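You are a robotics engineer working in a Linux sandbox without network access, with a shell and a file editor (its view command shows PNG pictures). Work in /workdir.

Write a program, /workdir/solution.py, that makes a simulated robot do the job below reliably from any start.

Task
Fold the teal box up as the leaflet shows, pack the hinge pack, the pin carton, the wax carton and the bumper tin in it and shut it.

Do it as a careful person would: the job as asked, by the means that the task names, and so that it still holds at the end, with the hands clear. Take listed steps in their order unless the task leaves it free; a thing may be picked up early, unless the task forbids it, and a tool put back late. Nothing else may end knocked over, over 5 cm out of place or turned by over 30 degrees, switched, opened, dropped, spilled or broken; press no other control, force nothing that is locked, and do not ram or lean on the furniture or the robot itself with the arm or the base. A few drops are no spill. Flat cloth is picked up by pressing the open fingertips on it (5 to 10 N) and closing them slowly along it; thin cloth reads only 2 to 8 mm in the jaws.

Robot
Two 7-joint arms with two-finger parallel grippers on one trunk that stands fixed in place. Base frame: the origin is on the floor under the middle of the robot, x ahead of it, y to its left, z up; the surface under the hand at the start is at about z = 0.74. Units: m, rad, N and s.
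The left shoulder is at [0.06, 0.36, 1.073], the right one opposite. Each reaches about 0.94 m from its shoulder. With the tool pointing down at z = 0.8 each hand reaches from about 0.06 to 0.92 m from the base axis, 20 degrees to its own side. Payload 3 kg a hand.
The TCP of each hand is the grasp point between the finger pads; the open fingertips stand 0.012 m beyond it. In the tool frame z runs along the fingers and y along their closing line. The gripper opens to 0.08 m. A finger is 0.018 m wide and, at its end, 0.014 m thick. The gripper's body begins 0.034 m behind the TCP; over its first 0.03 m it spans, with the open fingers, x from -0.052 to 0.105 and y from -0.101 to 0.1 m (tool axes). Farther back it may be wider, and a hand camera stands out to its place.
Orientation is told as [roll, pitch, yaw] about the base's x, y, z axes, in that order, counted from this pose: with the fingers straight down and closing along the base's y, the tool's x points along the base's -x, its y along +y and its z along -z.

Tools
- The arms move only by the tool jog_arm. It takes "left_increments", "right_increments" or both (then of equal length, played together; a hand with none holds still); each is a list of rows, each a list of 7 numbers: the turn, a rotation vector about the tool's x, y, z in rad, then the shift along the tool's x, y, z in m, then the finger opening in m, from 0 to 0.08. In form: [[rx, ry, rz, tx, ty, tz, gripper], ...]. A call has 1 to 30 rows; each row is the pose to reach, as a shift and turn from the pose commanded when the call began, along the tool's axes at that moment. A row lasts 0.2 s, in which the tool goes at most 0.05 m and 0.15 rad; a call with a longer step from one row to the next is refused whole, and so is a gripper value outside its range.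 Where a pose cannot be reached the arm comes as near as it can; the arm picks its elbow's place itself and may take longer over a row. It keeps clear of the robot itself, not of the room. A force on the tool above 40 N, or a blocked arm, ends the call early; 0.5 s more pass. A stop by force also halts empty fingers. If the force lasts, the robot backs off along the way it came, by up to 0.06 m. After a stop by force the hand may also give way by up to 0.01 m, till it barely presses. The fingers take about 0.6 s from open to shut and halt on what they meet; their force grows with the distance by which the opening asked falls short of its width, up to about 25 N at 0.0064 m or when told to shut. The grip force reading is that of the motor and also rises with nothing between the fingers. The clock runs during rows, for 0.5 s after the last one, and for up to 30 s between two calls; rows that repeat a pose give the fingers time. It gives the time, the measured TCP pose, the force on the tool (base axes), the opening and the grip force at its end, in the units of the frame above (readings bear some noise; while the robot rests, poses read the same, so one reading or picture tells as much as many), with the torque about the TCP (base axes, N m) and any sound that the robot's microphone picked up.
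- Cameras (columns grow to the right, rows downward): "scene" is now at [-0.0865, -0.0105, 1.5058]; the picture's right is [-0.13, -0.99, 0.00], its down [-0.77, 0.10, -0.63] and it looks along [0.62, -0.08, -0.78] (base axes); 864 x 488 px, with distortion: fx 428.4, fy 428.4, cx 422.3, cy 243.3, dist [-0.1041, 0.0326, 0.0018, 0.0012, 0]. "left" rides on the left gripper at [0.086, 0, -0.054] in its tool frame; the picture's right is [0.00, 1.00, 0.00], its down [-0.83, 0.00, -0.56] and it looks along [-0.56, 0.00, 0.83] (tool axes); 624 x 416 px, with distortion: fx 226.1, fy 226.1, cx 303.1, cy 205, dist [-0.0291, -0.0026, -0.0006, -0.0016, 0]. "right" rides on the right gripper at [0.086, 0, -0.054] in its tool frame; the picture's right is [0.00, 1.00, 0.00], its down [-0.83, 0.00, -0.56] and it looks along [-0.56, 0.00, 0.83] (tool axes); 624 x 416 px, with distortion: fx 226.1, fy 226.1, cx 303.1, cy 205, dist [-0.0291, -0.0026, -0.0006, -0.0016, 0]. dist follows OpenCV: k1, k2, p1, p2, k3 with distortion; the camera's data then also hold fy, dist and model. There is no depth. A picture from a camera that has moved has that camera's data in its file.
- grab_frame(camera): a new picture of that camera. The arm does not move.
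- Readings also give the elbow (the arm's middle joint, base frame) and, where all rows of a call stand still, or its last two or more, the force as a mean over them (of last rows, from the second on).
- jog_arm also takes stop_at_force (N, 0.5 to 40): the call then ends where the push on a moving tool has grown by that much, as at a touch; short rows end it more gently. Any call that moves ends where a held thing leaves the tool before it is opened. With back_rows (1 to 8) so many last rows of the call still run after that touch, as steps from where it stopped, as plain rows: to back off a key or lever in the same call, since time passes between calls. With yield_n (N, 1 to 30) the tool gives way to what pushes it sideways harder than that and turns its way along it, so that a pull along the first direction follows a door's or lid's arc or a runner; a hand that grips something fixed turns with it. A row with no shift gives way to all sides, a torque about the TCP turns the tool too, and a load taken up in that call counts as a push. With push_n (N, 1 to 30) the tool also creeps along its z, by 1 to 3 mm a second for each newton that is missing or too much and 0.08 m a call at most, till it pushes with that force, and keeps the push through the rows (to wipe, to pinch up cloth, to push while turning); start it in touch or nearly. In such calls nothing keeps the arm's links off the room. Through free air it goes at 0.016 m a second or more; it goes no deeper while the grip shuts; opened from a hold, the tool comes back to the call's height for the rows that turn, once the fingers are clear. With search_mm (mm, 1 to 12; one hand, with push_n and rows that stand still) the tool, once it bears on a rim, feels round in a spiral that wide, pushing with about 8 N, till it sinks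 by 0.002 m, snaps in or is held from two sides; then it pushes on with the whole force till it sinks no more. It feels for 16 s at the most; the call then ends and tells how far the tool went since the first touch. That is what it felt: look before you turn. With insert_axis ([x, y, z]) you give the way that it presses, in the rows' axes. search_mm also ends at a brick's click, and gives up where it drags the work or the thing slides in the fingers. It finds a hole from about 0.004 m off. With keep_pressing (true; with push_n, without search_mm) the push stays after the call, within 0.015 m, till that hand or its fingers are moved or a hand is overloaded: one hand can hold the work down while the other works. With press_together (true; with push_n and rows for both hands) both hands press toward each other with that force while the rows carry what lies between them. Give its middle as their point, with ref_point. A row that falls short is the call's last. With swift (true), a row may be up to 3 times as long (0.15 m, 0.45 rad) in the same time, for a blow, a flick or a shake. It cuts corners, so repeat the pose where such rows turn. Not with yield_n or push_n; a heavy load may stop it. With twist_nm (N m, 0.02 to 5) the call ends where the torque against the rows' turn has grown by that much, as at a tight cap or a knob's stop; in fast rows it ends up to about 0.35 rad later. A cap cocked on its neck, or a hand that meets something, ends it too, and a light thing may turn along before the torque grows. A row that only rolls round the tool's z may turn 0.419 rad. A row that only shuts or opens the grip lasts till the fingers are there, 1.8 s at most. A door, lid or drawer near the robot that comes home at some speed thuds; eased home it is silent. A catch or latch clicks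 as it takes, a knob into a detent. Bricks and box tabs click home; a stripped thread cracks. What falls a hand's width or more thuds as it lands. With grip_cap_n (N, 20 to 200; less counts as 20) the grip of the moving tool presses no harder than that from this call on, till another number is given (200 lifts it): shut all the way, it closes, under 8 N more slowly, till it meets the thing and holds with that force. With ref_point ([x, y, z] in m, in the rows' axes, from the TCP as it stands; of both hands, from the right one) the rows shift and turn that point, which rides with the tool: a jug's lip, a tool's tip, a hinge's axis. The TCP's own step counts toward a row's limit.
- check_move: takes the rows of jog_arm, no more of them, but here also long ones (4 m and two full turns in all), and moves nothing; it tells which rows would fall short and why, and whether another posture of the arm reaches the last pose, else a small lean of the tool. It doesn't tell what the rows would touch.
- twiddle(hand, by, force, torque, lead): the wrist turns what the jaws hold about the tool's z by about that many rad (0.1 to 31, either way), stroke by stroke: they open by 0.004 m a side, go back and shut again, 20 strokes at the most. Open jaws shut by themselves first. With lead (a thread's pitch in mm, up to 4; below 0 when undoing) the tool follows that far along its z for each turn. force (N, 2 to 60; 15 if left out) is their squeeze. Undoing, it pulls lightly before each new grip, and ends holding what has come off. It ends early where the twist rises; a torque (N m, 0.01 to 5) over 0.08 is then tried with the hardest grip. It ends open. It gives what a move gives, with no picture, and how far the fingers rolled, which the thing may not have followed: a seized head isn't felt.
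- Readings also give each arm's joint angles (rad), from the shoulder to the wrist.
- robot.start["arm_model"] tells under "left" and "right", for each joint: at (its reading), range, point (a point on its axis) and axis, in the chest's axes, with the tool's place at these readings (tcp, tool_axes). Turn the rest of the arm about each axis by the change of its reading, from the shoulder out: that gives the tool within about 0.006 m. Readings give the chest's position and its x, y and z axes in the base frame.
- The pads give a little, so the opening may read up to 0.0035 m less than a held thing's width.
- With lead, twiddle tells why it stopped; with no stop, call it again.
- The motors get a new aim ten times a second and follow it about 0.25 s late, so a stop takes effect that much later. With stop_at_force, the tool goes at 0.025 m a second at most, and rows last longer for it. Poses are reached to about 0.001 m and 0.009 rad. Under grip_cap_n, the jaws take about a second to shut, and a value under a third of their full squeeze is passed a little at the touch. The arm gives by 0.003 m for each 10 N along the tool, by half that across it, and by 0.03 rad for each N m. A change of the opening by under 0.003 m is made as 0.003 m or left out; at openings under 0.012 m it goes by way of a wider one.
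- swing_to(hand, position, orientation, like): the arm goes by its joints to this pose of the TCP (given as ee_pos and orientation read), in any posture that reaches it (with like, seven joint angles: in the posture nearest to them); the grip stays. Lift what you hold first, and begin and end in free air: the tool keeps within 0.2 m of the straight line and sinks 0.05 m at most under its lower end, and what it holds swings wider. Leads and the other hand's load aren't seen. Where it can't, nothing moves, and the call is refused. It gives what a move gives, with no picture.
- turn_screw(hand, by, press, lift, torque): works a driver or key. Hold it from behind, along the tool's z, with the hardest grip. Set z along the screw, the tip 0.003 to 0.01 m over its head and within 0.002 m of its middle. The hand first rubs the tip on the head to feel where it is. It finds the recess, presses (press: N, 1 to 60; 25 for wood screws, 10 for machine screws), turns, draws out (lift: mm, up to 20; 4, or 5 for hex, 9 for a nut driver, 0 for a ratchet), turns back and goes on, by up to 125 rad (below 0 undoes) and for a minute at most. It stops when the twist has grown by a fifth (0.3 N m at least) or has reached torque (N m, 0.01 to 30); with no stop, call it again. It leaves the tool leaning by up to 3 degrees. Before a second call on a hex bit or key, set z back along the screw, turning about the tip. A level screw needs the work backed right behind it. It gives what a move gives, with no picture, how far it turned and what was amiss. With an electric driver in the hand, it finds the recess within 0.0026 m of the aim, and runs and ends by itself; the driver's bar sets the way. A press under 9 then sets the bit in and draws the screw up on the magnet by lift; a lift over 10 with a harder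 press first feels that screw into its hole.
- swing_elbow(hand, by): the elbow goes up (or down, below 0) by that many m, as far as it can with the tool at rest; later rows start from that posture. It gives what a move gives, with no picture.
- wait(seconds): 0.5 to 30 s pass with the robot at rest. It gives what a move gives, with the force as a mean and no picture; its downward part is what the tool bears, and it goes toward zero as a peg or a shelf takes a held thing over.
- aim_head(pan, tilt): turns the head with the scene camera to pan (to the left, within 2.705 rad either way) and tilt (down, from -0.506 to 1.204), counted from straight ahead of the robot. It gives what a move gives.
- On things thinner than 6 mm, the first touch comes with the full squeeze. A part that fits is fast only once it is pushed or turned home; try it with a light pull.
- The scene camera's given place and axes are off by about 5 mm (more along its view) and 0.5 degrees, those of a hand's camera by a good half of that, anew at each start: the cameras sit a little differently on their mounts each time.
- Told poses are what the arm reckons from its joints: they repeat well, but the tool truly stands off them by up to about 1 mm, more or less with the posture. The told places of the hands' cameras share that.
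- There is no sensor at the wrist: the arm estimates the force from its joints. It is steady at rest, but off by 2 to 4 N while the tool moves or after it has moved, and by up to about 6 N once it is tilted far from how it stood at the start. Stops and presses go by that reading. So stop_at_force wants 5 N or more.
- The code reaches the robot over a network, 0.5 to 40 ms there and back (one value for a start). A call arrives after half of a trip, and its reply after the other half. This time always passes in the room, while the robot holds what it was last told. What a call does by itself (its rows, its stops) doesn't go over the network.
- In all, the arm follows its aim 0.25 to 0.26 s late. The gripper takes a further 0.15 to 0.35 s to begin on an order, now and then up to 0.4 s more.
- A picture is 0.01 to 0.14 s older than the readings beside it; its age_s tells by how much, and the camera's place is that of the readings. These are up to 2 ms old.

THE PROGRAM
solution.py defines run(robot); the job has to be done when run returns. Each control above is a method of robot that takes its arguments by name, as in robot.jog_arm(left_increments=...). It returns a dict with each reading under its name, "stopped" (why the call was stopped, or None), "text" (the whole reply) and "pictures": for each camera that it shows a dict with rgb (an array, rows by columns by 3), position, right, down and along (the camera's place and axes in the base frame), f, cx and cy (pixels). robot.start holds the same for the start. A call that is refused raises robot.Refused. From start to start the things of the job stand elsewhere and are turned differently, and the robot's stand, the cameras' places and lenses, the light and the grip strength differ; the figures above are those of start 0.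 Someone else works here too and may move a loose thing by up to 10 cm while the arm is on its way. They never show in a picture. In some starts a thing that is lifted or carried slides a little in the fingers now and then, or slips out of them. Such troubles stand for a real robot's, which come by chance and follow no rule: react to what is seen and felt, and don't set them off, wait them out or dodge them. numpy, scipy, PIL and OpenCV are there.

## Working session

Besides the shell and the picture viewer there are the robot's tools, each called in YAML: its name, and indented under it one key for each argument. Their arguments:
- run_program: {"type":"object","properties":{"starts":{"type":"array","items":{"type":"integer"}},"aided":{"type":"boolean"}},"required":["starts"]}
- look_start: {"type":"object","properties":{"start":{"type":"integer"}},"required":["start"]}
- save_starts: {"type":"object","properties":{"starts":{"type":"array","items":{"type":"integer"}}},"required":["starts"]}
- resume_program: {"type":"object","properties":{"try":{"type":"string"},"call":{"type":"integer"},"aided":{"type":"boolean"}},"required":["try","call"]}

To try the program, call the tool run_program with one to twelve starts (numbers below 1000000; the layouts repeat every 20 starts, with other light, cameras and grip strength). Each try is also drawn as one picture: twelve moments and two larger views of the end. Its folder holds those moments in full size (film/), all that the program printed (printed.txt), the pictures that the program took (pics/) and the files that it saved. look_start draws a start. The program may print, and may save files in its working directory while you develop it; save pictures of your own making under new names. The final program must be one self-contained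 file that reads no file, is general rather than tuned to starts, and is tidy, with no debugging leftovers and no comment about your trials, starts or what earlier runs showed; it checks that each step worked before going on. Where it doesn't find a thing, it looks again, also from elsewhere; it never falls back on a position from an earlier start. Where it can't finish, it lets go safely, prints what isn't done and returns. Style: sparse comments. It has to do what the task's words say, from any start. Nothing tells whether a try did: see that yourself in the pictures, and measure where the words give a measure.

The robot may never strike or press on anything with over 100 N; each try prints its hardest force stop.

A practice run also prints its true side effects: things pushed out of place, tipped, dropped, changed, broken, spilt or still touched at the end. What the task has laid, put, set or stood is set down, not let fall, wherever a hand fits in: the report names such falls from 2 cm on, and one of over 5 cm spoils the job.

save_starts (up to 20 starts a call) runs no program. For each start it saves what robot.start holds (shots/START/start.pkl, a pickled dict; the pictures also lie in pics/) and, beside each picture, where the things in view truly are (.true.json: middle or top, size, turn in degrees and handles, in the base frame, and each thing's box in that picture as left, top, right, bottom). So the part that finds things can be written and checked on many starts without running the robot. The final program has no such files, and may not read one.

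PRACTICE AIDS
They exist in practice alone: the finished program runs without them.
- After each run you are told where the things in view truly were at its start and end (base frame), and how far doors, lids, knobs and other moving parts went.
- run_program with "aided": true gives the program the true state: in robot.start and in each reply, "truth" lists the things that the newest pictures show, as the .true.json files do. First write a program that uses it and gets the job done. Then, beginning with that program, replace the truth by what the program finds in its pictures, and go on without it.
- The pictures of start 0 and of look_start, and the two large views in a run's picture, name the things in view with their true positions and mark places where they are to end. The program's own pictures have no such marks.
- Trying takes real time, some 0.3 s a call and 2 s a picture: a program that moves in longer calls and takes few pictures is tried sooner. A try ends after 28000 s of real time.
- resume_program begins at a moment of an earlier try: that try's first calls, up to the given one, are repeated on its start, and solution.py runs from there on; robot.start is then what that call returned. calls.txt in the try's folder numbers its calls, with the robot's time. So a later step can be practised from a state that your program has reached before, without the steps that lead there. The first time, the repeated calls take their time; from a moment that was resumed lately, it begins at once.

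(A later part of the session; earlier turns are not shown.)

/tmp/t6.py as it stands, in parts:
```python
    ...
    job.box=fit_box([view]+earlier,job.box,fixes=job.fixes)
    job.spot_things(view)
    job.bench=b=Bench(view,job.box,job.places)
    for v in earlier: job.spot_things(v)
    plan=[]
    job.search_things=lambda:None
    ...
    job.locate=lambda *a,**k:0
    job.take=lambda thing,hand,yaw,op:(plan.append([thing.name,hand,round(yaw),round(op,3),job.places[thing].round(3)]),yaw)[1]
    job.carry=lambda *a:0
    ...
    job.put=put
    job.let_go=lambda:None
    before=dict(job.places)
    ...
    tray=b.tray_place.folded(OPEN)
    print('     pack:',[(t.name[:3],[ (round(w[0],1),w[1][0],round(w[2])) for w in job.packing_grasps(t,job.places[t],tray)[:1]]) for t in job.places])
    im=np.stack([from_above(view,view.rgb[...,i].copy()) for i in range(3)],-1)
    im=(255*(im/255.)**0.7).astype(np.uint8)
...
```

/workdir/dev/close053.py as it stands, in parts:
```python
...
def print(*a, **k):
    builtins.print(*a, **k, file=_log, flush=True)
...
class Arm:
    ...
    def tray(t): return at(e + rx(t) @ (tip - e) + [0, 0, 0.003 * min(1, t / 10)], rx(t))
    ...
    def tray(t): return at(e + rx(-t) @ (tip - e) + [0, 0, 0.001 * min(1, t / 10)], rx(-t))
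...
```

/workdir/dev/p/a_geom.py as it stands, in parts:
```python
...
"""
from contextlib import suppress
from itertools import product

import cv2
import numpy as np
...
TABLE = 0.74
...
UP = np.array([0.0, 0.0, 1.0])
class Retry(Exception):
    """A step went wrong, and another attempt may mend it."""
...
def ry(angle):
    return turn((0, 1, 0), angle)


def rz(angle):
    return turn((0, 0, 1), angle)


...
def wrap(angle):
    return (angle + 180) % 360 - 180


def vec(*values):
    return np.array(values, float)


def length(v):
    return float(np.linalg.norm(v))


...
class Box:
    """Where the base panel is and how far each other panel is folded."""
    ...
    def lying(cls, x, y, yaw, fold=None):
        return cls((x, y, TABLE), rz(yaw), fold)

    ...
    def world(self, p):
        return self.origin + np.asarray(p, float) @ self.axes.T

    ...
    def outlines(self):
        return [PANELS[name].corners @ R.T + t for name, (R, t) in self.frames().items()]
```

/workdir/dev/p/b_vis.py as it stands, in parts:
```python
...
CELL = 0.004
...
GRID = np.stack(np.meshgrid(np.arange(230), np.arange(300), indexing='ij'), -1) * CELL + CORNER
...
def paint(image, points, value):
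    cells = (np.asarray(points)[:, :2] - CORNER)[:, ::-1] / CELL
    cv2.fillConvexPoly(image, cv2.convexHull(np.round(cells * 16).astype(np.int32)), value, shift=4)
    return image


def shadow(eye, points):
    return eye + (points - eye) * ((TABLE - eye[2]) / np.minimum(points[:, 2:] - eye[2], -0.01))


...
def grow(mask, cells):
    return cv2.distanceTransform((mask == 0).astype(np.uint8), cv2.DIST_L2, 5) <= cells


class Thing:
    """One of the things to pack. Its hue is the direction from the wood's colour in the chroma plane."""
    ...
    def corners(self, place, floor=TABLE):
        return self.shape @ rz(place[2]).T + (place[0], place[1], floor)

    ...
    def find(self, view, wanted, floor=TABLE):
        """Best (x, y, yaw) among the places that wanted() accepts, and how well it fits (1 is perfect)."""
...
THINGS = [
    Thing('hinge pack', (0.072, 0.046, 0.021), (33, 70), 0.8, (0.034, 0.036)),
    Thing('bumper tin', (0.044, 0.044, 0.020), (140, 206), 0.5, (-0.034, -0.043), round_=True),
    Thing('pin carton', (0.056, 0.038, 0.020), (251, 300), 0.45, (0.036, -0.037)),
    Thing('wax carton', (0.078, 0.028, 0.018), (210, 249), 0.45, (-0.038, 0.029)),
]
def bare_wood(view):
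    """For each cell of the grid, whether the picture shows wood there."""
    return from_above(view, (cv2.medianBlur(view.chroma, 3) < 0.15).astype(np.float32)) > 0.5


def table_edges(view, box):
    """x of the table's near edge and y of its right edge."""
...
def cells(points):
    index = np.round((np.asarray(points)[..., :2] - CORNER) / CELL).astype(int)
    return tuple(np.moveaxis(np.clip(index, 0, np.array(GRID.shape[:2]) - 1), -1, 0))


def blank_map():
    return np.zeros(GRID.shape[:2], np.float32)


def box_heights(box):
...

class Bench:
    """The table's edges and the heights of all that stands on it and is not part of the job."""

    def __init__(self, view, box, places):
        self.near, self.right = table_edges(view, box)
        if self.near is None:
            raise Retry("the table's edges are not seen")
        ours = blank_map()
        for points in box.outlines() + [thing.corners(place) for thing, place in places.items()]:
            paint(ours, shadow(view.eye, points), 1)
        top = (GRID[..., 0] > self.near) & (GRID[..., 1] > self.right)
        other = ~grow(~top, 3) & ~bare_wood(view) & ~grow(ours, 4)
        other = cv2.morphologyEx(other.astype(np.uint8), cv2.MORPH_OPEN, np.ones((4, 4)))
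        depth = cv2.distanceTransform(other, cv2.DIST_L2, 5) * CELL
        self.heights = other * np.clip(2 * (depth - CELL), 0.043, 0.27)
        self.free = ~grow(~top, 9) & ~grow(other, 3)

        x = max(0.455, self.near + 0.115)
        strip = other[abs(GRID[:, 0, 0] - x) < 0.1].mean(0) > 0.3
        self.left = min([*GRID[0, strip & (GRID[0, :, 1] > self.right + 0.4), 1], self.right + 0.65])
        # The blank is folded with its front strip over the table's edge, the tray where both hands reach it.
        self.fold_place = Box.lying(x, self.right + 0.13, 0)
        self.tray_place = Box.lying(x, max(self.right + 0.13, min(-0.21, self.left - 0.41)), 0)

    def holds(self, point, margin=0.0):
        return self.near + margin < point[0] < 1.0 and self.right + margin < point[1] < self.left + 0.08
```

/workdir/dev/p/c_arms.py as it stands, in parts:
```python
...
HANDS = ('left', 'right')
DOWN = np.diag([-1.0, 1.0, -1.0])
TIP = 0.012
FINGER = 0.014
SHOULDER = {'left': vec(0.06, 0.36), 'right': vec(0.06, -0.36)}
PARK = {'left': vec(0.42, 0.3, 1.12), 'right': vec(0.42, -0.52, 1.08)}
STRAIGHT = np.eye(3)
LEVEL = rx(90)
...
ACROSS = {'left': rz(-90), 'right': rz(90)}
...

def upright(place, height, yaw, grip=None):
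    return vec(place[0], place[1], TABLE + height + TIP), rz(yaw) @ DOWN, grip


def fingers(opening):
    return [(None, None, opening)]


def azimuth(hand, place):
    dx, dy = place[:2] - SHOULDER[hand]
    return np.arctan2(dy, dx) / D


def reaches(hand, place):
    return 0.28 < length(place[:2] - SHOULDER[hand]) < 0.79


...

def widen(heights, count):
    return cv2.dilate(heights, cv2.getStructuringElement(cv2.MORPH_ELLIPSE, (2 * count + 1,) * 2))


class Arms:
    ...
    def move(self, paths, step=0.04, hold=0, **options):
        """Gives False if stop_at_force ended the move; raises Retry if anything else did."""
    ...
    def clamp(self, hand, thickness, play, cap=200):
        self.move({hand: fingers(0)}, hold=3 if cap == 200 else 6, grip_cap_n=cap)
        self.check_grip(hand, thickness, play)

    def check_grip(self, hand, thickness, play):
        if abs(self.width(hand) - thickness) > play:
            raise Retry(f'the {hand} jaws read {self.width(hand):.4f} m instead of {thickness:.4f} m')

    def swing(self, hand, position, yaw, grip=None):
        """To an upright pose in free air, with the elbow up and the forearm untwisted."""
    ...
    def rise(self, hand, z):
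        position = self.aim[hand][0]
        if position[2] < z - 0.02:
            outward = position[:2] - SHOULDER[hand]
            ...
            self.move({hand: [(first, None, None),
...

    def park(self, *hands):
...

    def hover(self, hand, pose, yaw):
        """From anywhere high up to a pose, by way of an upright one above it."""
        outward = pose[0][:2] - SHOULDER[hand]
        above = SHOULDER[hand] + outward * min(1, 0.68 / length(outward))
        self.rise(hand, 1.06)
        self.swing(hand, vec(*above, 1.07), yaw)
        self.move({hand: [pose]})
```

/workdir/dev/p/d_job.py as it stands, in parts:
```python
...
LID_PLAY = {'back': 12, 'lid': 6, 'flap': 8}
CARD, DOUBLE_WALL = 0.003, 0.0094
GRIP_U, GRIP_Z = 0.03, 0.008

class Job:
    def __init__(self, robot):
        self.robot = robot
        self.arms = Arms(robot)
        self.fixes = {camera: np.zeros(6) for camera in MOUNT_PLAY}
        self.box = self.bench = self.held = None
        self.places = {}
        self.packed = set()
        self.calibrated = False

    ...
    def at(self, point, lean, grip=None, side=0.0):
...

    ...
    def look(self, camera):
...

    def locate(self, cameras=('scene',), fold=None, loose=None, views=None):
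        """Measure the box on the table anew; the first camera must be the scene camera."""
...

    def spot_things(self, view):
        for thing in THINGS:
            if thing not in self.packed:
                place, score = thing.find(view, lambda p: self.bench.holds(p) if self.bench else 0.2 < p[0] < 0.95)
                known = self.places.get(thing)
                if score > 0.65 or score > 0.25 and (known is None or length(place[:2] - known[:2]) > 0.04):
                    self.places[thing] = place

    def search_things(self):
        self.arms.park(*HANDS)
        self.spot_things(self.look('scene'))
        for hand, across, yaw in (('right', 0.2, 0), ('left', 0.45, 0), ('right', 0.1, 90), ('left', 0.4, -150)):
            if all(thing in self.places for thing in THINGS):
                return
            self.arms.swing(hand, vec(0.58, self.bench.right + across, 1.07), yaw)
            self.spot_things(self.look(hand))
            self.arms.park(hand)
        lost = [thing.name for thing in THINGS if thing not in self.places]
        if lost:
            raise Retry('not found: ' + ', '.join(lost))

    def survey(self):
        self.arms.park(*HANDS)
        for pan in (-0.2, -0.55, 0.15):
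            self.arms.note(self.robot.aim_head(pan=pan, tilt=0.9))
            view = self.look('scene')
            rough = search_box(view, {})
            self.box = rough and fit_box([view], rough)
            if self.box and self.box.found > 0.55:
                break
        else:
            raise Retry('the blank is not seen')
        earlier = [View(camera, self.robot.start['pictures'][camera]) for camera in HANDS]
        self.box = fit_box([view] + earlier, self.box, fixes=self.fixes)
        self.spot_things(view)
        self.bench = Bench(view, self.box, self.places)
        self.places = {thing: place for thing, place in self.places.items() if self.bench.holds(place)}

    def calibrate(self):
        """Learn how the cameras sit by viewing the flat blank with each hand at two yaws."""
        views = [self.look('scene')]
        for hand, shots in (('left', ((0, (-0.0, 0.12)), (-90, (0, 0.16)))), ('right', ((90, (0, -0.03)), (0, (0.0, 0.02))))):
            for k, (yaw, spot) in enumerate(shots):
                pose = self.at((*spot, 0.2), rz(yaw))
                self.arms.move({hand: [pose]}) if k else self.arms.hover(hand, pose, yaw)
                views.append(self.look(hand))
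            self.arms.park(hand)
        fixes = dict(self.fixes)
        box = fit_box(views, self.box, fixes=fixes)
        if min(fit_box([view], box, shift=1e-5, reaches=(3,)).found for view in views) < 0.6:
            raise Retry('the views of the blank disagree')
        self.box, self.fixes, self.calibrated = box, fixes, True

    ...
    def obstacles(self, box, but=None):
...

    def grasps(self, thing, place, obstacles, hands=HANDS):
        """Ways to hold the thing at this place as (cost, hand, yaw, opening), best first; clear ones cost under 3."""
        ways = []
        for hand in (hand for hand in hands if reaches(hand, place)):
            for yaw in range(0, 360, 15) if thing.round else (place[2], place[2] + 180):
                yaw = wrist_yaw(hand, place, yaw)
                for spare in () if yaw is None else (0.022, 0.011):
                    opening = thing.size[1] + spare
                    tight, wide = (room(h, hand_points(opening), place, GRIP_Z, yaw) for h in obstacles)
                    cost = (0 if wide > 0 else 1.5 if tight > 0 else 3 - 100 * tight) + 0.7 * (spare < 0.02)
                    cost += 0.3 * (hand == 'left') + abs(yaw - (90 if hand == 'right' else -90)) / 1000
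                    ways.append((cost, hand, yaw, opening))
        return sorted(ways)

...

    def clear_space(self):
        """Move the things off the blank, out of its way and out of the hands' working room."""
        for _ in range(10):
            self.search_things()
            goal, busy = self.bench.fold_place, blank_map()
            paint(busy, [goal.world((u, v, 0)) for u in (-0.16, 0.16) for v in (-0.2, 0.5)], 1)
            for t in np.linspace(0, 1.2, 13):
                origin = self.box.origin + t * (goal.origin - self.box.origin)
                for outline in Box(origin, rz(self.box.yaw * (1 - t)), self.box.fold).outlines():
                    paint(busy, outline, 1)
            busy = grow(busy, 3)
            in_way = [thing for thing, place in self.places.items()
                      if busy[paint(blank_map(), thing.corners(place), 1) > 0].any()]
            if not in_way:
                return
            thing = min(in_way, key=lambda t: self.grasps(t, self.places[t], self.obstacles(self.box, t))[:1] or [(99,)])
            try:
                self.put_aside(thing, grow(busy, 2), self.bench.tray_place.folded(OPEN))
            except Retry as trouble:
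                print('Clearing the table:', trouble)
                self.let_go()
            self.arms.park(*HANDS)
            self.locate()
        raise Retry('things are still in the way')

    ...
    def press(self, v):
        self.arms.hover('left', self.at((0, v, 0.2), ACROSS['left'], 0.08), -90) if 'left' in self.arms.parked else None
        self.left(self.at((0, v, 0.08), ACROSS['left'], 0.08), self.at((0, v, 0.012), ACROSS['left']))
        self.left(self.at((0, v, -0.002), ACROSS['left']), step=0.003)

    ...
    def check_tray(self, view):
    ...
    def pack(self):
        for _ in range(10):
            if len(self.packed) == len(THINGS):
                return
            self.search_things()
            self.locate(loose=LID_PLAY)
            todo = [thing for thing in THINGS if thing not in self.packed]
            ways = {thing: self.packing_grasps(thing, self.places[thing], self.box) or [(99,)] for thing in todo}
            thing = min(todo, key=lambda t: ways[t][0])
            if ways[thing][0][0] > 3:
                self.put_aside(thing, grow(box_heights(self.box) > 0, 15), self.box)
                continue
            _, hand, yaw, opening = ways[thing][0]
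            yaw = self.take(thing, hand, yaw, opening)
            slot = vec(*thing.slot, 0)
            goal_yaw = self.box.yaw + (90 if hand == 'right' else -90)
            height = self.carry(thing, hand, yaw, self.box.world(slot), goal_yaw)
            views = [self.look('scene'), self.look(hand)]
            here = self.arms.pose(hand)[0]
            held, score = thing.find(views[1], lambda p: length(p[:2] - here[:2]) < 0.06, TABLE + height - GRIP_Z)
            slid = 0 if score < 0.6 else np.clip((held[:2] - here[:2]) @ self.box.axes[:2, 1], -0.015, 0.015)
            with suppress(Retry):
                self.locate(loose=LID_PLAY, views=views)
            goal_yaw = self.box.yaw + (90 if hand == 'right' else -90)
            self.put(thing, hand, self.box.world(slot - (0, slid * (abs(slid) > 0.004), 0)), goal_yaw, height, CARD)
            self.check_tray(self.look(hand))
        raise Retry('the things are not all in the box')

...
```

```bash
cd /workdir; python - <<'EOF'
import re
p='dev/p/b_vis.py'; s=open(p).read()
i=s.index('class Bench:')
s=s[:i]+'''class Bench:
    """The table's edges and the heights of all that stands on it and is not part of the job."""

    def __init__(self, view, box):
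        self.near, self.right = table_edges(view, box)
        if self.near is None:
            raise Retry("the table's edges are not seen")
        self.eye = view.eye
        self.off = (GRID[..., 0] < self.near) | (GRID[..., 1] < self.right)
        self.other = ~grow(self.off, 3) & ~bare_wood(view)
        self.strike(box.outlines())
        x = max(0.455, self.near + 0.115)
        strip = self.other[abs(GRID[:, 0, 0] - x) < 0.1].mean(0) > 0.3
        self.left = min([*GRID[0, strip & (GRID[0, :, 1] > self.right + 0.4), 1], self.right + 0.65])
        # The blank is folded with its front strip over the table's edge, the tray where both hands reach it.
        self.fold_place = Box.lying(x, self.right + 0.13, 0)
        self.tray_place = Box.lying(x, max(self.right + 0.13, min(-0.21, self.left - 0.41)), 0)

    def strike(self, shapes):
        """Take parts of the job off the map."""
        ours = blank_map()
        for points in shapes:
            paint(ours, shadow(self.eye, points), 1)
        other = cv2.morphologyEx((self.other & ~grow(ours, 4)).astype(np.uint8), cv2.MORPH_OPEN, np.ones((4, 4)))
        depth = cv2.distanceTransform(other, cv2.DIST_L2, 5) * CELL
        self.other = other > 0
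        self.heights = other * np.clip(1.5 * (depth - CELL), 0.043, 0.27)
        self.free = ~grow(self.off, 9) & ~grow(other, 3)

    def holds(self, point, margin=0.0):
        return self.near + margin < point[0] < 1.0 and self.right + margin < point[1] < self.left + 0.08
'''
open(p,'w').write(s)

p='dev/p/c_arms.py'; s=open(p).read()
a=s.index('def upright('); b=s.index('def fingers(')
s=s[:a]+s[b:]
a=s.index('def reaches('); b=s.index('def widen(')
s=s[:a]+'''def reaches(hand, place, yaw=0, lean=0):
    way = rz(yaw) @ ry(lean) @ -UP
    flange = vec(*(place[:2] - SHOULDER[hand]), TABLE + GRIP_Z - SHOULDER_Z) - 0.219 * way
    along = flange @ way
    return length(flange[:2]) > 0.28 and np.hypot(along, length(flange - along * way) - 0.088) < 0.703


def wrist_yaw(hand, place, yaw):
    """The yaw, unwrapped into the wrist's range at this place, or None."""
    middle = azimuth(hand, place) + (-45 if hand == 'left' else 45)
    return middle + wrap(yaw - middle) if abs(wrap(yaw - middle)) < 152 else None


@cache
def underside(opening, lean):
    """Points of the hand's underside, from the middle of the fingertips, at yaw 0."""
    def patch(x0, x1, y0, y1, height):
        xs, ys = (np.linspace(a, b, int((b - a) / 0.006) + 2) for a, b in ((x0, x1), (y0, y1)))
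        return [(x, s * y, height) for x in xs for y in ys for s in (-1, 1)]

    outer = opening / 2 + FINGER
    points = (patch(-0.009, 0.009, opening / 2, outer, 0) + patch(-0.012, 0.012, outer, outer + 0.008, 0.02)
              + patch(-0.014, 0.014, outer, outer + 0.024, 0.03) + patch(-0.05, 0.05, 0, 0.101, 0.046)
              + patch(-0.11, -0.05, 0, 0.045, 0.046) + patch(-0.125, 0.07, 0, 0.065, 0.11))
    return np.array(points) @ ry(lean).T


def room(heights, points, place, height, yaw):
    """Least gap between these points of the hand and what stands below them."""
    flat = points[:, :2] @ rz(yaw)[:2, :2].T + place[:2]
    return float((height + points[:, 2] - heights[cells(flat)]).min())


@dataclass(order=True)
class Grasp:
    """A way to hold a thing from above. A lean raises the camera's side; clear ways cost under 3."""
    cost: float
    hand: str
    yaw: float
    lean: float
    opening: float

    def pose(self, place, height, yaw=None, grip=None):
        axes = rz(self.yaw if yaw is None else yaw) @ ry(self.lean) @ DOWN
        return vec(place[0], place[1], TABLE + height) - TIP * axes[:, 2], axes, grip


'''+s[b:]
s=s.replace("FINGER = 0.014\n","FINGER = 0.014\nGRIP_Z = 0.008\nSHOULDER_Z = 1.073\n")
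open(p,'w').write(s)

p='dev/p/a_geom.py'; s=open(p).read()
s=s.replace("from contextlib import suppress\n","from contextlib import suppress\nfrom dataclasses import dataclass\nfrom functools import cache\n")
open(p,'w').write(s)

p='dev/p/d_job.py'; s=open(p).read()
s=s.replace("GRIP_U, GRIP_Z = 0.03, 0.008","GRIP_U = 0.03")
s=s.replace("        self.packed = set()\n        self.calibrated","        self.packed, self.sighted = set(), set()\n        self.calibrated")
a=s.index('    def spot_things('); b=s.index('    def survey(')
s=s[:a]+'''    def spot_things(self, view):
        for thing in THINGS:
            if thing not in self.packed:
                place, score = thing.find(view, self.bench.holds)
                known = self.places.get(thing)
                if score > 0.65 or score > 0.25 and (known is None or length(place[:2] - known[:2]) > 0.04):
                    self.places[thing] = place
                    if thing not in self.sighted:
                        self.sighted.add(thing)
                        self.bench.strike([thing.corners(place)])

    def search_things(self):
        self.arms.park(*HANDS)
        self.spot_things(self.look('scene'))
        for hand, across, yaw in (('right', 0.25, 180), ('left', 0.45, -180), ('right', 0.2, 0), ('left', 0.45, 0)):
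            if all(thing in self.places for thing in THINGS):
                return
            self.arms.swing(hand, vec(0.6, self.bench.right + across, 1.07), yaw)
            self.spot_things(self.look(hand))
            self.arms.park(hand)
        lost = [thing.name for thing in THINGS if thing not in self.places]
        if lost:
            raise Retry('not found: ' + ', '.join(lost))

'''+s[b:]
s=s.replace('''        self.spot_things(view)
        self.bench = Bench(view, self.box, self.places)
        self.places = {thing: place for thing, place in self.places.items() if self.bench.holds(place)}
''','''        self.bench = Bench(view, self.box)
        for view in earlier + [view]:
            self.spot_things(view)
''')
s=s.replace("(('left', ((0, (-0.0, 0.12)), (-90, (0, 0.16)))), ('right', ((90, (0, -0.03)), (0, (0.0, 0.02)))))","(('left', ((0, 0.12), (-90, 0.16))), ('right', ((90, -0.03), (0, 0.02))))")
s=s.replace("for k, (yaw, spot) in enumerate(shots):\n                pose = self.at((*spot, 0.2), rz(yaw))\n                self.arms.move({hand: [pose]}) if k else self.arms.hover(hand, pose, yaw)\n","for yaw, v in shots:\n                self.arms.hover(hand, self.at((0, v, 0.2), rz(yaw)), yaw)\n")
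a=s.index('    def grasps('); b=s.index('    def clear_space(')
s=s[:a]+'''    def grasps(self, thing, place, obstacles, hands=HANDS, leans=(0,)):
        """The ways to hold the thing at this place, best first."""
        ways = []
        yaws = range(0, 360, 15) if thing.round else (place[2], place[2] + 180)
        for hand, yaw, lean in product(hands, yaws, leans):
            yaw = wrist_yaw(hand, place, yaw)
            if yaw is not None and reaches(hand, place, yaw, lean):
                for spare in (0.022, 0.011):
                    opening = thing.size[1] + spare
                    tight, wide = (room(h, underside(opening, lean), place, GRIP_Z, yaw) for h in obstacles)
                    cost = (0 if wide > 0 else 1.5 if tight > 0 else 3 - 100 * tight) + 0.7 * (spare < 0.02)
                    cost += 0.2 * (hand == 'left') + lean / 100 + abs(yaw - (90 if hand == 'right' else -90)) / 1000
                    ways.append(Grasp(cost, hand, yaw, lean, opening))
        return sorted(ways)

    def packing_grasps(self, thing, place, tray, obstacles):
        hands = [hand for hand in HANDS if reaches(hand, tray.world((*thing.slot, 0)))]
        return [way for way in self.grasps(thing, place, obstacles, hands) if way.cost < 3]

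    def take(self, thing, way):
        place, hand = self.places[thing], way.hand
        for height in (0.2, 0.07):
            self.arms.hover(hand, way.pose(place, height, grip=way.opening), way.yaw)
            seen, score = thing.find(self.look(hand), lambda p: length(p[:2] - place[:2]) < 0.16)
            if score < 0.5:
                del self.places[thing]
                raise Retry(f'the {thing.name} is not where it was')
            turned = 0 if thing.round else wrap(2 * (seen[2] - way.yaw)) / 2
            moved = length(seen[:2] - place[:2])
            self.places[thing] = place = seen
            if moved > 0.02 or abs(turned) > 20:
                raise Retry(f'the {thing.name} lies otherwise than planned for')
            way.yaw += turned
        self.arms.move({hand: [way.pose(place, 0.07)]}, step=0.02)
        if not self.arms.move({hand: [way.pose(place, GRIP_Z)]}, step=0.005, stop_at_force=8):
            raise Retry(f'a finger met something beside the {thing.name}')
        self.arms.clamp(hand, thing.size[1] - 0.001, 0.004, cap=20)
        self.arms.laden = True

    def carry(self, thing, way, goal, goal_yaw):
        """Take the held thing to above the goal, as low as the things on the way allow."""
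        start, end = vec(*self.places.pop(thing)[:2], way.yaw), vec(*goal[:2], goal_yaw)
        heights = self.obstacles(self.box)[1]
        load = thing.shape * (1, 1, 0) - GRIP_Z * UP
        points = np.vstack([underside(thing.size[1], way.lean), load, load * (0.5, 0.5, 1)])
        straight = np.linspace(start, end, 14)
        beside = vec(min(start[0], self.box.origin[0] + 0.23), *end[1:])
        bent = np.vstack([np.linspace(start, beside, 12), np.linspace(beside, end, 8)[1:]])
        height, route = next(((height, route) for height, route in product((0.045, 0.075, 0.1, 0.15), (straight, bent))
                              if all(reaches(way.hand, p, p[2], way.lean) for p in route[2:-2])
                              and all(room(heights, points, p, height, p[2]) > 0.01 for p in route)), (0.22, straight))
        self.arms.move({way.hand: [way.pose(start, 0.025)]}, step=0.01)
        self.arms.move({way.hand: [way.pose(p, height, p[2]) for p in route]}, step=0.03)
        self.arms.check_grip(way.hand, thing.size[1] - 0.001, 0.004)
        way.yaw = goal_yaw
        return height

    def put(self, thing, way, goal, height, floor):
        hand = way.hand
        self.arms.move({hand: [way.pose(goal, height), way.pose(goal, GRIP_Z + 0.03)]}, step=0.02)
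        self.arms.move({hand: [way.pose(goal, GRIP_Z + floor)]}, step=0.004, stop_at_force=6)
        self.arms.laden = False
        self.arms.move({hand: fingers(thing.size[1] + 0.006)}, hold=3)
        self.arms.move({hand: [way.pose(goal, 0.06)]}, step=0.02)
        self.arms.move({hand: [way.pose(goal, 0.2, grip=0.08)]})
        self.places[thing] = vec(*goal[:2], way.yaw)

    def put_aside(self, thing, busy, tray):
        """Move a thing to the nearest free spot from which it can be packed later."""
        place = self.places[thing]
        now, later = self.obstacles(self.box, thing), self.obstacles(tray, thing)
        taken = ~self.bench.free | busy
        for other, there in self.places.items():
            if other is not thing:
                taken |= grow(paint(blank_map(), other.corners(there), 1), 8)
        spots = GRID[::4, ::4][~grow(taken, thing.size[0] / 2 / CELL + 1)[::4, ::4]]
        spots = spots[np.argsort(np.linalg.norm(spots - place[:2], axis=1))]
        spots = [spot for spot in spots if any(reaches(hand, spot + (0.015, 0)) for hand in HANDS)]
        ways = {(way.hand, way.lean): way for way in self.grasps(thing, place, now, leans=LEANS)[::-1]}
        ways = sorted(ways.values())
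        for way, limit in product([way for way in ways if way.cost < max(3, ways[0].cost + 0.5)], (1, 3)):
            for spot, spot_yaw in product(spots, (0,) if thing.round else (90, 0, way.yaw)):
                goal = vec(*spot, spot_yaw)
                yaws = [lay.yaw for lay in self.grasps(thing, goal, now, [way.hand], [way.lean]) if lay.cost < limit]
                if yaws and any(w.cost < limit for w in self.packing_grasps(thing, goal, tray, later)):
                    self.take(thing, way)
                    height = self.carry(thing, way, goal, min(yaws, key=lambda yaw: abs(yaw - way.yaw)))
                    self.put(thing, way, goal, height, 0)
                    return
        raise Retry(f'there is no way to put the {thing.name} aside')

    def easiest(self, things):
        def cost(thing):
            ways = self.grasps(thing, self.places[thing], self.obstacles(self.box, thing), leans=LEANS)
            return ways[0].cost if ways else np.inf

        return min(things, key=cost)

'''+s[b:]
s=s.replace('''            thing = min(in_way, key=lambda t: self.grasps(t, self.places[t], self.obstacles(self.box, t))[:1] or [(99,)])
            try:
                self.put_aside(thing, grow''','''            try:
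                self.put_aside(self.easiest(in_way), grow''')
s=s.replace("GRIP_U = 0.03","GRIP_U = 0.03\nLEANS = (0, 10, 20, 30)")
a=s.index("            ways = {thing: self.packing_grasps"); b=s.index("        raise Retry('the things are not all in the box')")
s=s[:a]+'''            ways = [(way, thing) for thing in todo for way in
                    self.packing_grasps(thing, self.places[thing], self.box, self.obstacles(self.box, thing))]
            if not ways:
                self.put_aside(self.easiest(todo), grow(box_heights(self.box) > 0, 15), self.box)
                continue
            way, thing = min(ways, key=lambda pair: pair[0])
            self.take(thing, way)
            slot, across = vec(*thing.slot, 0), 90 if way.hand == 'right' else -90
            height = self.carry(thing, way, self.box.world(slot), self.box.yaw + across)
            views = [self.look('scene'), self.look(way.hand)]
            here = self.arms.pose(way.hand)[0]
            held, score = thing.find(views[1], lambda p: length(p[:2] - here[:2]) < 0.06, TABLE + height - GRIP_Z)
            slid = 0 if score < 0.6 else np.clip((held[:2] - here[:2]) @ self.box.axes[:2, 1], -0.015, 0.015)
            with suppress(Retry):
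                self.locate(loose=LID_PLAY, views=views)
            way.yaw = self.box.yaw + across
            self.put(thing, way, self.box.world(slot - (0, slid * (abs(slid) > 0.004), 0)), height, CARD)
            self.check_tray(self.look(way.hand))
'''+s[b:]
s=s.replace('''        self.arms.hover('left', self.at((0, v, 0.2), ACROSS['left'], 0.08), -90) if 'left' in self.arms.parked else None
''','''        if 'left' in self.arms.parked:
            self.arms.hover('left', self.at((0, v, 0.2), ACROSS['left'], 0.08), -90)
''')
open(p,'w').write(s)

p='dev/p/c_arms.py'; s=open(p).read()
a=s.index('    def hover(')
s=s[:a]+'''    def hover(self, hand, pose, yaw):
        """To a pose in free air; from afar by way of an upright one above it."""
        position, axes = self.aim[hand]
        if length(pose[0][:2] - position[:2]) > 0.06 or Rot.from_matrix(axes.T @ pose[1]).magnitude() > 1.7:
            outward = pose[0][:2] - SHOULDER[hand]
            self.rise(hand, 1.06)
            self.swing(hand, vec(*(SHOULDER[hand] + outward * min(1, 0.68 / length(outward))), 1.07), yaw)
        self.move({hand: [pose]})
'''
open(p,'w').write(s)
EOF
python - <<'EOF'
s=open('/tmp/t6.py').read()
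s=s.replace('''    job.spot_things(view)
    job.bench=b=Bench(view,job.box,job.places)
    for v in earlier: job.spot_things(v)
''','''    job.bench=b=Bench(view,job.box)
    for v in earlier+[view]: job.spot_things(v)
''')
a=s.index("    job.take="); b=s.index("    job.let_go")
s=s[:a]+'''    job.take=lambda thing,way:plan.append([thing.name,way.hand,'c%.1f'%way.cost,round(way.yaw),way.lean,round(way.opening,3),job.places[thing].round(3)])
    def put(thing,way,goal,h,f):
        plan[-1]+= [goal.round(3),round(way.yaw),h]; job.places[thing]=vec(*goal[:2],way.yaw)
    job.put=put
    job.arms.move=lambda *a,**k:True
    job.arms.check_grip=lambda *a:None
'''+s[b:]
a=s.index("    print('     pack:'"); b=s.index("    im=np.stack")
s=s[:a]+'''    keep=dict(job.places); job.box=tray; plan.clear(); job.look=lambda c:None; job.check_tray=lambda v:job.packed.add([t for t in THINGS if t.name==plan[-1][0]][0])
    f0=Thing.find; Thing.find=lambda *a:(None,0); t0=time.process_time()
    try: job.pack()
    except Retry as e: print('FAIL',e)
    Thing.find=f0
    print('     pack: t %.1f'%(time.process_time()-t0),'; '.join('%s %s %s y%d l%d h%.3f'%(p[0][:3],p[1][0],p[2],p[3],p[4],p[-1]) for p in plan)); job.places=keep
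'''+s[b:]
open('/tmp/t6.py','w').write(s)
EOF
python /tmp/t6.py
```

```text
0 near 0.210 right -0.340 left 0.260 box [ 0.47  -0.167] -4 fold [ 0.455 -0.21 ] tray [ 0.455 -0.21 ] 4 t 0.6
     wax carton right c0.0 105 0 0.05 [  0.614   0.084 105.   ] [ 0.756 -0.06   0.   ] 180 0.045
     pack: t 0.1 hin r c0.0 y93 l0 h0.075; pin r c0.0 y119 l0 h0.075; wax r c0.1 y0 l0 h0.075; bum l c0.2 y-90 l0 h0.220
1 near 0.254 right -0.336 left 0.268 box [ 0.487 -0.198] -7 fold [ 0.455 -0.206] tray [ 0.455 -0.206] 4 t 0.7
     bumper tin right c0.0 90 0 0.066 [ 0.653 -0.016  0.   ] [ 0.74  -0.092  0.   ] 90 0.045
     hinge pack right c0.5 -73 30 0.068 [  0.663  -0.128 107.   ] [ 0.708 -0.188 90.   ] -90 0.045
     pack: t 0.1 bum r c0.0 y90 l0 h0.075; hin r c0.0 y90 l0 h0.075; pin r c0.0 y93 l0 h0.075; wax l c0.2 y-77 l0 h0.220
Clearing the table: there is no way to put the pin carton aside
Clearing the table: there is no way to put the pin carton aside
Clearing the table: there is no way to put the pin carton aside
Clearing the table: there is no way to put the pin carton aside
Clearing the table: there is no way to put the pin carton aside
Clearing the table: there is no way to put the pin carton aside
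Clearing the table: there is no way to put the pin carton aside
Clearing the table: there is no way to put the pin carton aside
FAIL things are still in the way
2 near 0.260 right -0.340 left 0.252 box [ 0.514 -0.149] -34 fold [ 0.455 -0.21 ] tray [ 0.455 -0.21 ] 4 t 0.9
     hinge pack right c0.0 46 0 0.068 [ 0.756 -0.004 46.   ] [ 0.804 -0.172 90.   ] 90 0.045
     wax carton right c0.1 165 0 0.05 [  0.64    0.136 165.   ] [ 0.708 -0.236 90.   ] 90 0.045
     pack: t 0.1 wax r c0.0 y90 l0 h0.075; hin r c0.0 y90 l0 h0.075; pin r c0.1 y172 l0 h0.075; bum l c0.2 y-45 l0 h0.220
3 near 0.362 right -0.339 left 0.264 box [ 0.516 -0.104] 38 fold [ 0.477 -0.209] tray [ 0.477 -0.209] 4 t 0.5
     pack: t 0.2 hin r c0.0 y90 l0 h0.075; pin r c0.0 y70 l0 h0.075; wax l c0.2 y-118 l0 h0.220; bum r c0.3 y165 l20 h0.045; bum l c0.2 y-90 l0 h0.150
4 near 0.208 right -0.437 left 0.160 box [ 0.503 -0.315] -13 fold [ 0.455 -0.307] tray [ 0.455 -0.25 ] 4 t 0.7
     hinge pack right c0.1 158 0 0.068 [  0.613  -0.136 158.   ] [ 0.74  -0.252 90.   ] 90 0.045
     wax carton right c0.1 170 0 0.05 [  0.705   0.006 170.   ] [ 0.724  0.004 90.   ] 90 0.045
     pin carton right c1.8 124 30 0.06 [  0.706  -0.138 124.   ] [ 0.82  -0.332 90.   ] -90 0.045
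     pack: t 0.1 bum r c0.0 y90 l0 h0.075; wax r c0.0 y90 l0 h0.075; hin r c0.0 y90 l0 h0.075; pin r c0.0 y90 l0 h0.075
5 near 0.212 right -0.388 left 0.220 box [ 0.39  -0.186] -8 fold [ 0.455 -0.258] tray [ 0.455 -0.21 ] 4 t 0.6
     wax carton right c0.0 93 0 0.05 [ 0.602 -0.031 93.   ] [ 0.74  -0.172 90.   ] 90 0.045
     hinge pack right c0.1 170 0 0.068 [  0.624  -0.119 170.   ] [ 0.692 -0.284 90.   ] 90 0.045
     pack: t 0.1 wax r c0.0 y90 l0 h0.075; bum r c0.0 y90 l0 h0.075; hin r c0.0 y90 l0 h0.075; pin r c0.0 y103 l0 h0.075
6 near 0.309 right -0.389 left 0.208 box [ 0.468 -0.132] -33 fold [ 0.455 -0.259] tray [ 0.455 -0.21 ] 4 t 0.5
     wax carton right c0.1 5 0 0.05 [0.714 0.023 5.   ] [ 0.82  -0.252 90.   ] 90 0.045
     pack: t 0.1 wax r c0.0 y90 l0 h0.075; hin r c0.1 y144 l0 h0.075; bum l c0.3 y60 l0 h0.220; pin r c0.2 y207 l10 h0.045; pin r c0.0 y90 l0 h0.075
7 near 0.308 right -0.384 left 0.208 box [ 0.531 -0.144] 35 fold [ 0.455 -0.254] tray [ 0.455 -0.21 ] 4 t 0.6
     bumper tin right c0.0 90 0 0.066 [0.602 0.129 0.   ] [0.676 0.116 0.   ] 90 0.045
     pack: t 0.1 bum r c0.0 y90 l0 h0.075; wax r c0.1 y140 l0 h0.075; hin r c0.2 y-66 l0 h0.075; pin l c0.2 y-95 l0 h0.150
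8 near 0.259 right -0.340 left 0.260 box [ 0.488 -0.055] 39 fold [ 0.455 -0.21 ] tray [ 0.455 -0.21 ] 4 t 0.5
     wax carton right c0.1 143 0 0.05 [  0.602   0.15  143.   ] [ 0.74  -0.172 90.   ] 90 0.045
     pack: t 0.1 wax r c0.0 y90 l0 h0.075; bum r c0.0 y90 l0 h0.075; pin r c0.1 y3 l0 h0.075; hin l c1.7 y-73 l0 h0.220
9 near 0.210 right -0.438 left 0.152 box [ 0.395 -0.238] -29 fold [ 0.455 -0.308] tray [ 0.455 -0.258] 4 t 0.6
     pin carton right c0.0 105 0 0.06 [  0.592  -0.109 105.   ] [ 0.74  -0.204 90.   ] 90 0.045
     hinge pack right c0.1 30 0 0.068 [ 0.642 -0.246 30.   ] [ 0.692 -0.3   90.   ] 90 0.045
     pack: t 0.1 pin r c0.0 y90 l0 h0.075; bum r c0.0 y90 l0 h0.075; hin r c0.0 y90 l0 h0.075; wax r c0.1 y185 l0 h0.075
10 near 0.209 right -0.443 left 0.148 box [ 0.366 -0.245] -7 fold [ 0.455 -0.313] tray [ 0.455 -0.262] 4 t 0.7
     bumper tin right c0.0 90 0 0.066 [0.585 0.047 0.   ] [ 0.724 -0.044  0.   ] 90 0.045
     hinge pack right c0.0 58 0 0.068 [ 0.626 -0.041 58.   ] [ 0.756 -0.14   0.   ] 0 0.045
     wax carton right c0.0 52 0 0.05 [ 0.65  -0.184 52.   ] [ 0.692 -0.236 90.   ] 90 0.045
     pack: t 0.1 wax r c0.0 y90 l0 h0.075; bum r c0.0 y75 l0 h0.075; pin r c0.0 y114 l0 h0.075; hin r c0.1 y0 l0 h0.075
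11 near 0.262 right -0.341 left 0.252 box [ 0.434 -0.165] -25 fold [ 0.455 -0.211] tray [ 0.455 -0.21 ] 4 t 0.5
     hinge pack right c0.1 175 0 0.068 [ 0.707  0.046 -5.   ] [ 0.772 -0.156 90.   ] 90 0.045
     pack: t 0.1 hin r c0.0 y90 l0 h0.075; pin r c0.0 y85 l0 h0.075; wax r c0.1 y157 l0 h0.075; bum l c0.2 y-90 l0 h0.220
12 near 0.210 right -0.440 left 0.148 box [ 0.426 -0.221] 2 fold [ 0.455 -0.31 ] tray [ 0.455 -0.262] 4 t 0.5
     wax carton right c0.1 176 0 0.05 [ 0.61   0.012 -4.   ] [ 0.804 -0.188 90.   ] 90 0.045
     pack: t 0.1 wax r c0.0 y90 l0 h0.075; bum r c0.0 y90 l0 h0.075; pin r c0.0 y100 l0 h0.075; hin r c0.0 y107 l0 h0.075
13 near 0.209 right -0.439 left 0.172 box [ 0.365 -0.207] -4 fold [ 0.455 -0.309] tray [ 0.455 -0.238] 4 t 0.6
     pin carton right c0.0 68 0 0.06 [ 0.595 -0.005 68.   ] [ 0.724 -0.076 90.   ] 90 0.045
     hinge pack right c0.1 163 0 0.068 [  0.642  -0.138 163.   ] [ 0.692 -0.188 90.   ] 90 0.045
     pack: t 0.1 pin r c0.0 y90 l0 h0.075; bum r c0.0 y90 l0 h0.075; hin r c0.0 y90 l0 h0.075; wax r c0.1 y37 l0 h0.075
14 near 0.310 right -0.337 left 0.264 box [ 0.475 -0.144] -10 fold [ 0.455 -0.207] tray [ 0.455 -0.207] 4 t 0.5
     pack: t 0.2 pin r c0.0 y65 l0 h0.075; hin r c0.1 y25 l0 h0.075; wax l c0.3 y0 l0 h0.220; bum r c0.2 y210 l10 h0.045; bum l c0.2 y-90 l0 h0.150
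15 near 0.259 right -0.492 left 0.116 box [ 0.448 -0.236] -25 fold [ 0.455 -0.362] tray [ 0.455 -0.294] 4 t 0.8
     bumper tin right c0.0 90 0 0.066 [ 0.651 -0.137  0.   ] [ 0.756 -0.156  0.   ] 90 0.045
     pin carton right c0.0 99 0 0.06 [ 0.621 -0.296 99.   ] [ 0.676 -0.316 90.   ] 90 0.045
     pack: t 0.1 pin r c0.0 y90 l0 h0.075; bum r c0.0 y90 l0 h0.075; wax r c0.1 y25 l0 h0.075; hin r c0.1 y165 l0 h0.075
16 near 0.258 right -0.341 left 0.256 box [ 0.454 -0.175] 21 fold [ 0.455 -0.211] tray [ 0.455 -0.21 ] 4 t 0.7
     bumper tin right c0.0 90 0 0.066 [0.637 0.163 0.   ] [0.676 0.116 0.   ] 90 0.045
     hinge pack right c0.8 5 0 0.057 [ 0.648 -0.01   5.   ] [ 0.772 -0.076 90.   ] 90 0.045
     pack: t 0.1 bum r c0.0 y90 l0 h0.075; hin r c0.0 y90 l0 h0.075; pin r c0.1 y177 l0 h0.075; wax l c0.3 y-152 l0 h0.220
17 near 0.257 right -0.443 left 0.164 box [ 0.54 -0.23] 7 fold [ 0.455 -0.313] tray [ 0.455 -0.246] 4 t 0.7
     bumper tin right c0.0 90 0 0.066 [0.629 0.084 0.   ] [0.676 0.084 0.   ] 90 0.045
     hinge pack right c0.0 101 0 0.068 [  0.706  -0.184 101.   ] [ 0.756 -0.188 90.   ] 90 0.045
     pack: t 0.1 bum r c0.0 y90 l0 h0.075; hin r c0.0 y90 l0 h0.075; wax r c0.1 y28 l0 h0.075; pin l c0.3 y-146 l0 h0.150
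18 near 0.262 right -0.339 left 0.264 box [ 0.494 -0.167] -3 fold [ 0.455 -0.209] tray [ 0.455 -0.209] 4 t 0.6
     hinge pack right c0.0 73 0 0.068 [ 0.655  0.01  73.   ] [ 0.708 -0.156 90.   ] 90 0.045
     pack: t 0.1 bum r c0.0 y90 l0 h0.075; hin r c0.0 y90 l0 h0.075; wax l c0.2 y-77 l0 h0.220; pin l c0.4 y60 l0 h0.220
19 near 0.261 right -0.339 left 0.252 box [ 0.463 -0.129] 2 fold [ 0.455 -0.209] tray [ 0.455 -0.209] 4 t 0.5
     pack: t 0.1 hin r c0.0 y87 l0 h0.075; bum r c0.0 y135 l0 h0.075; wax l c0.2 y-108 l0 h0.220; pin l c0.3 y-145 l0 h0.220
```

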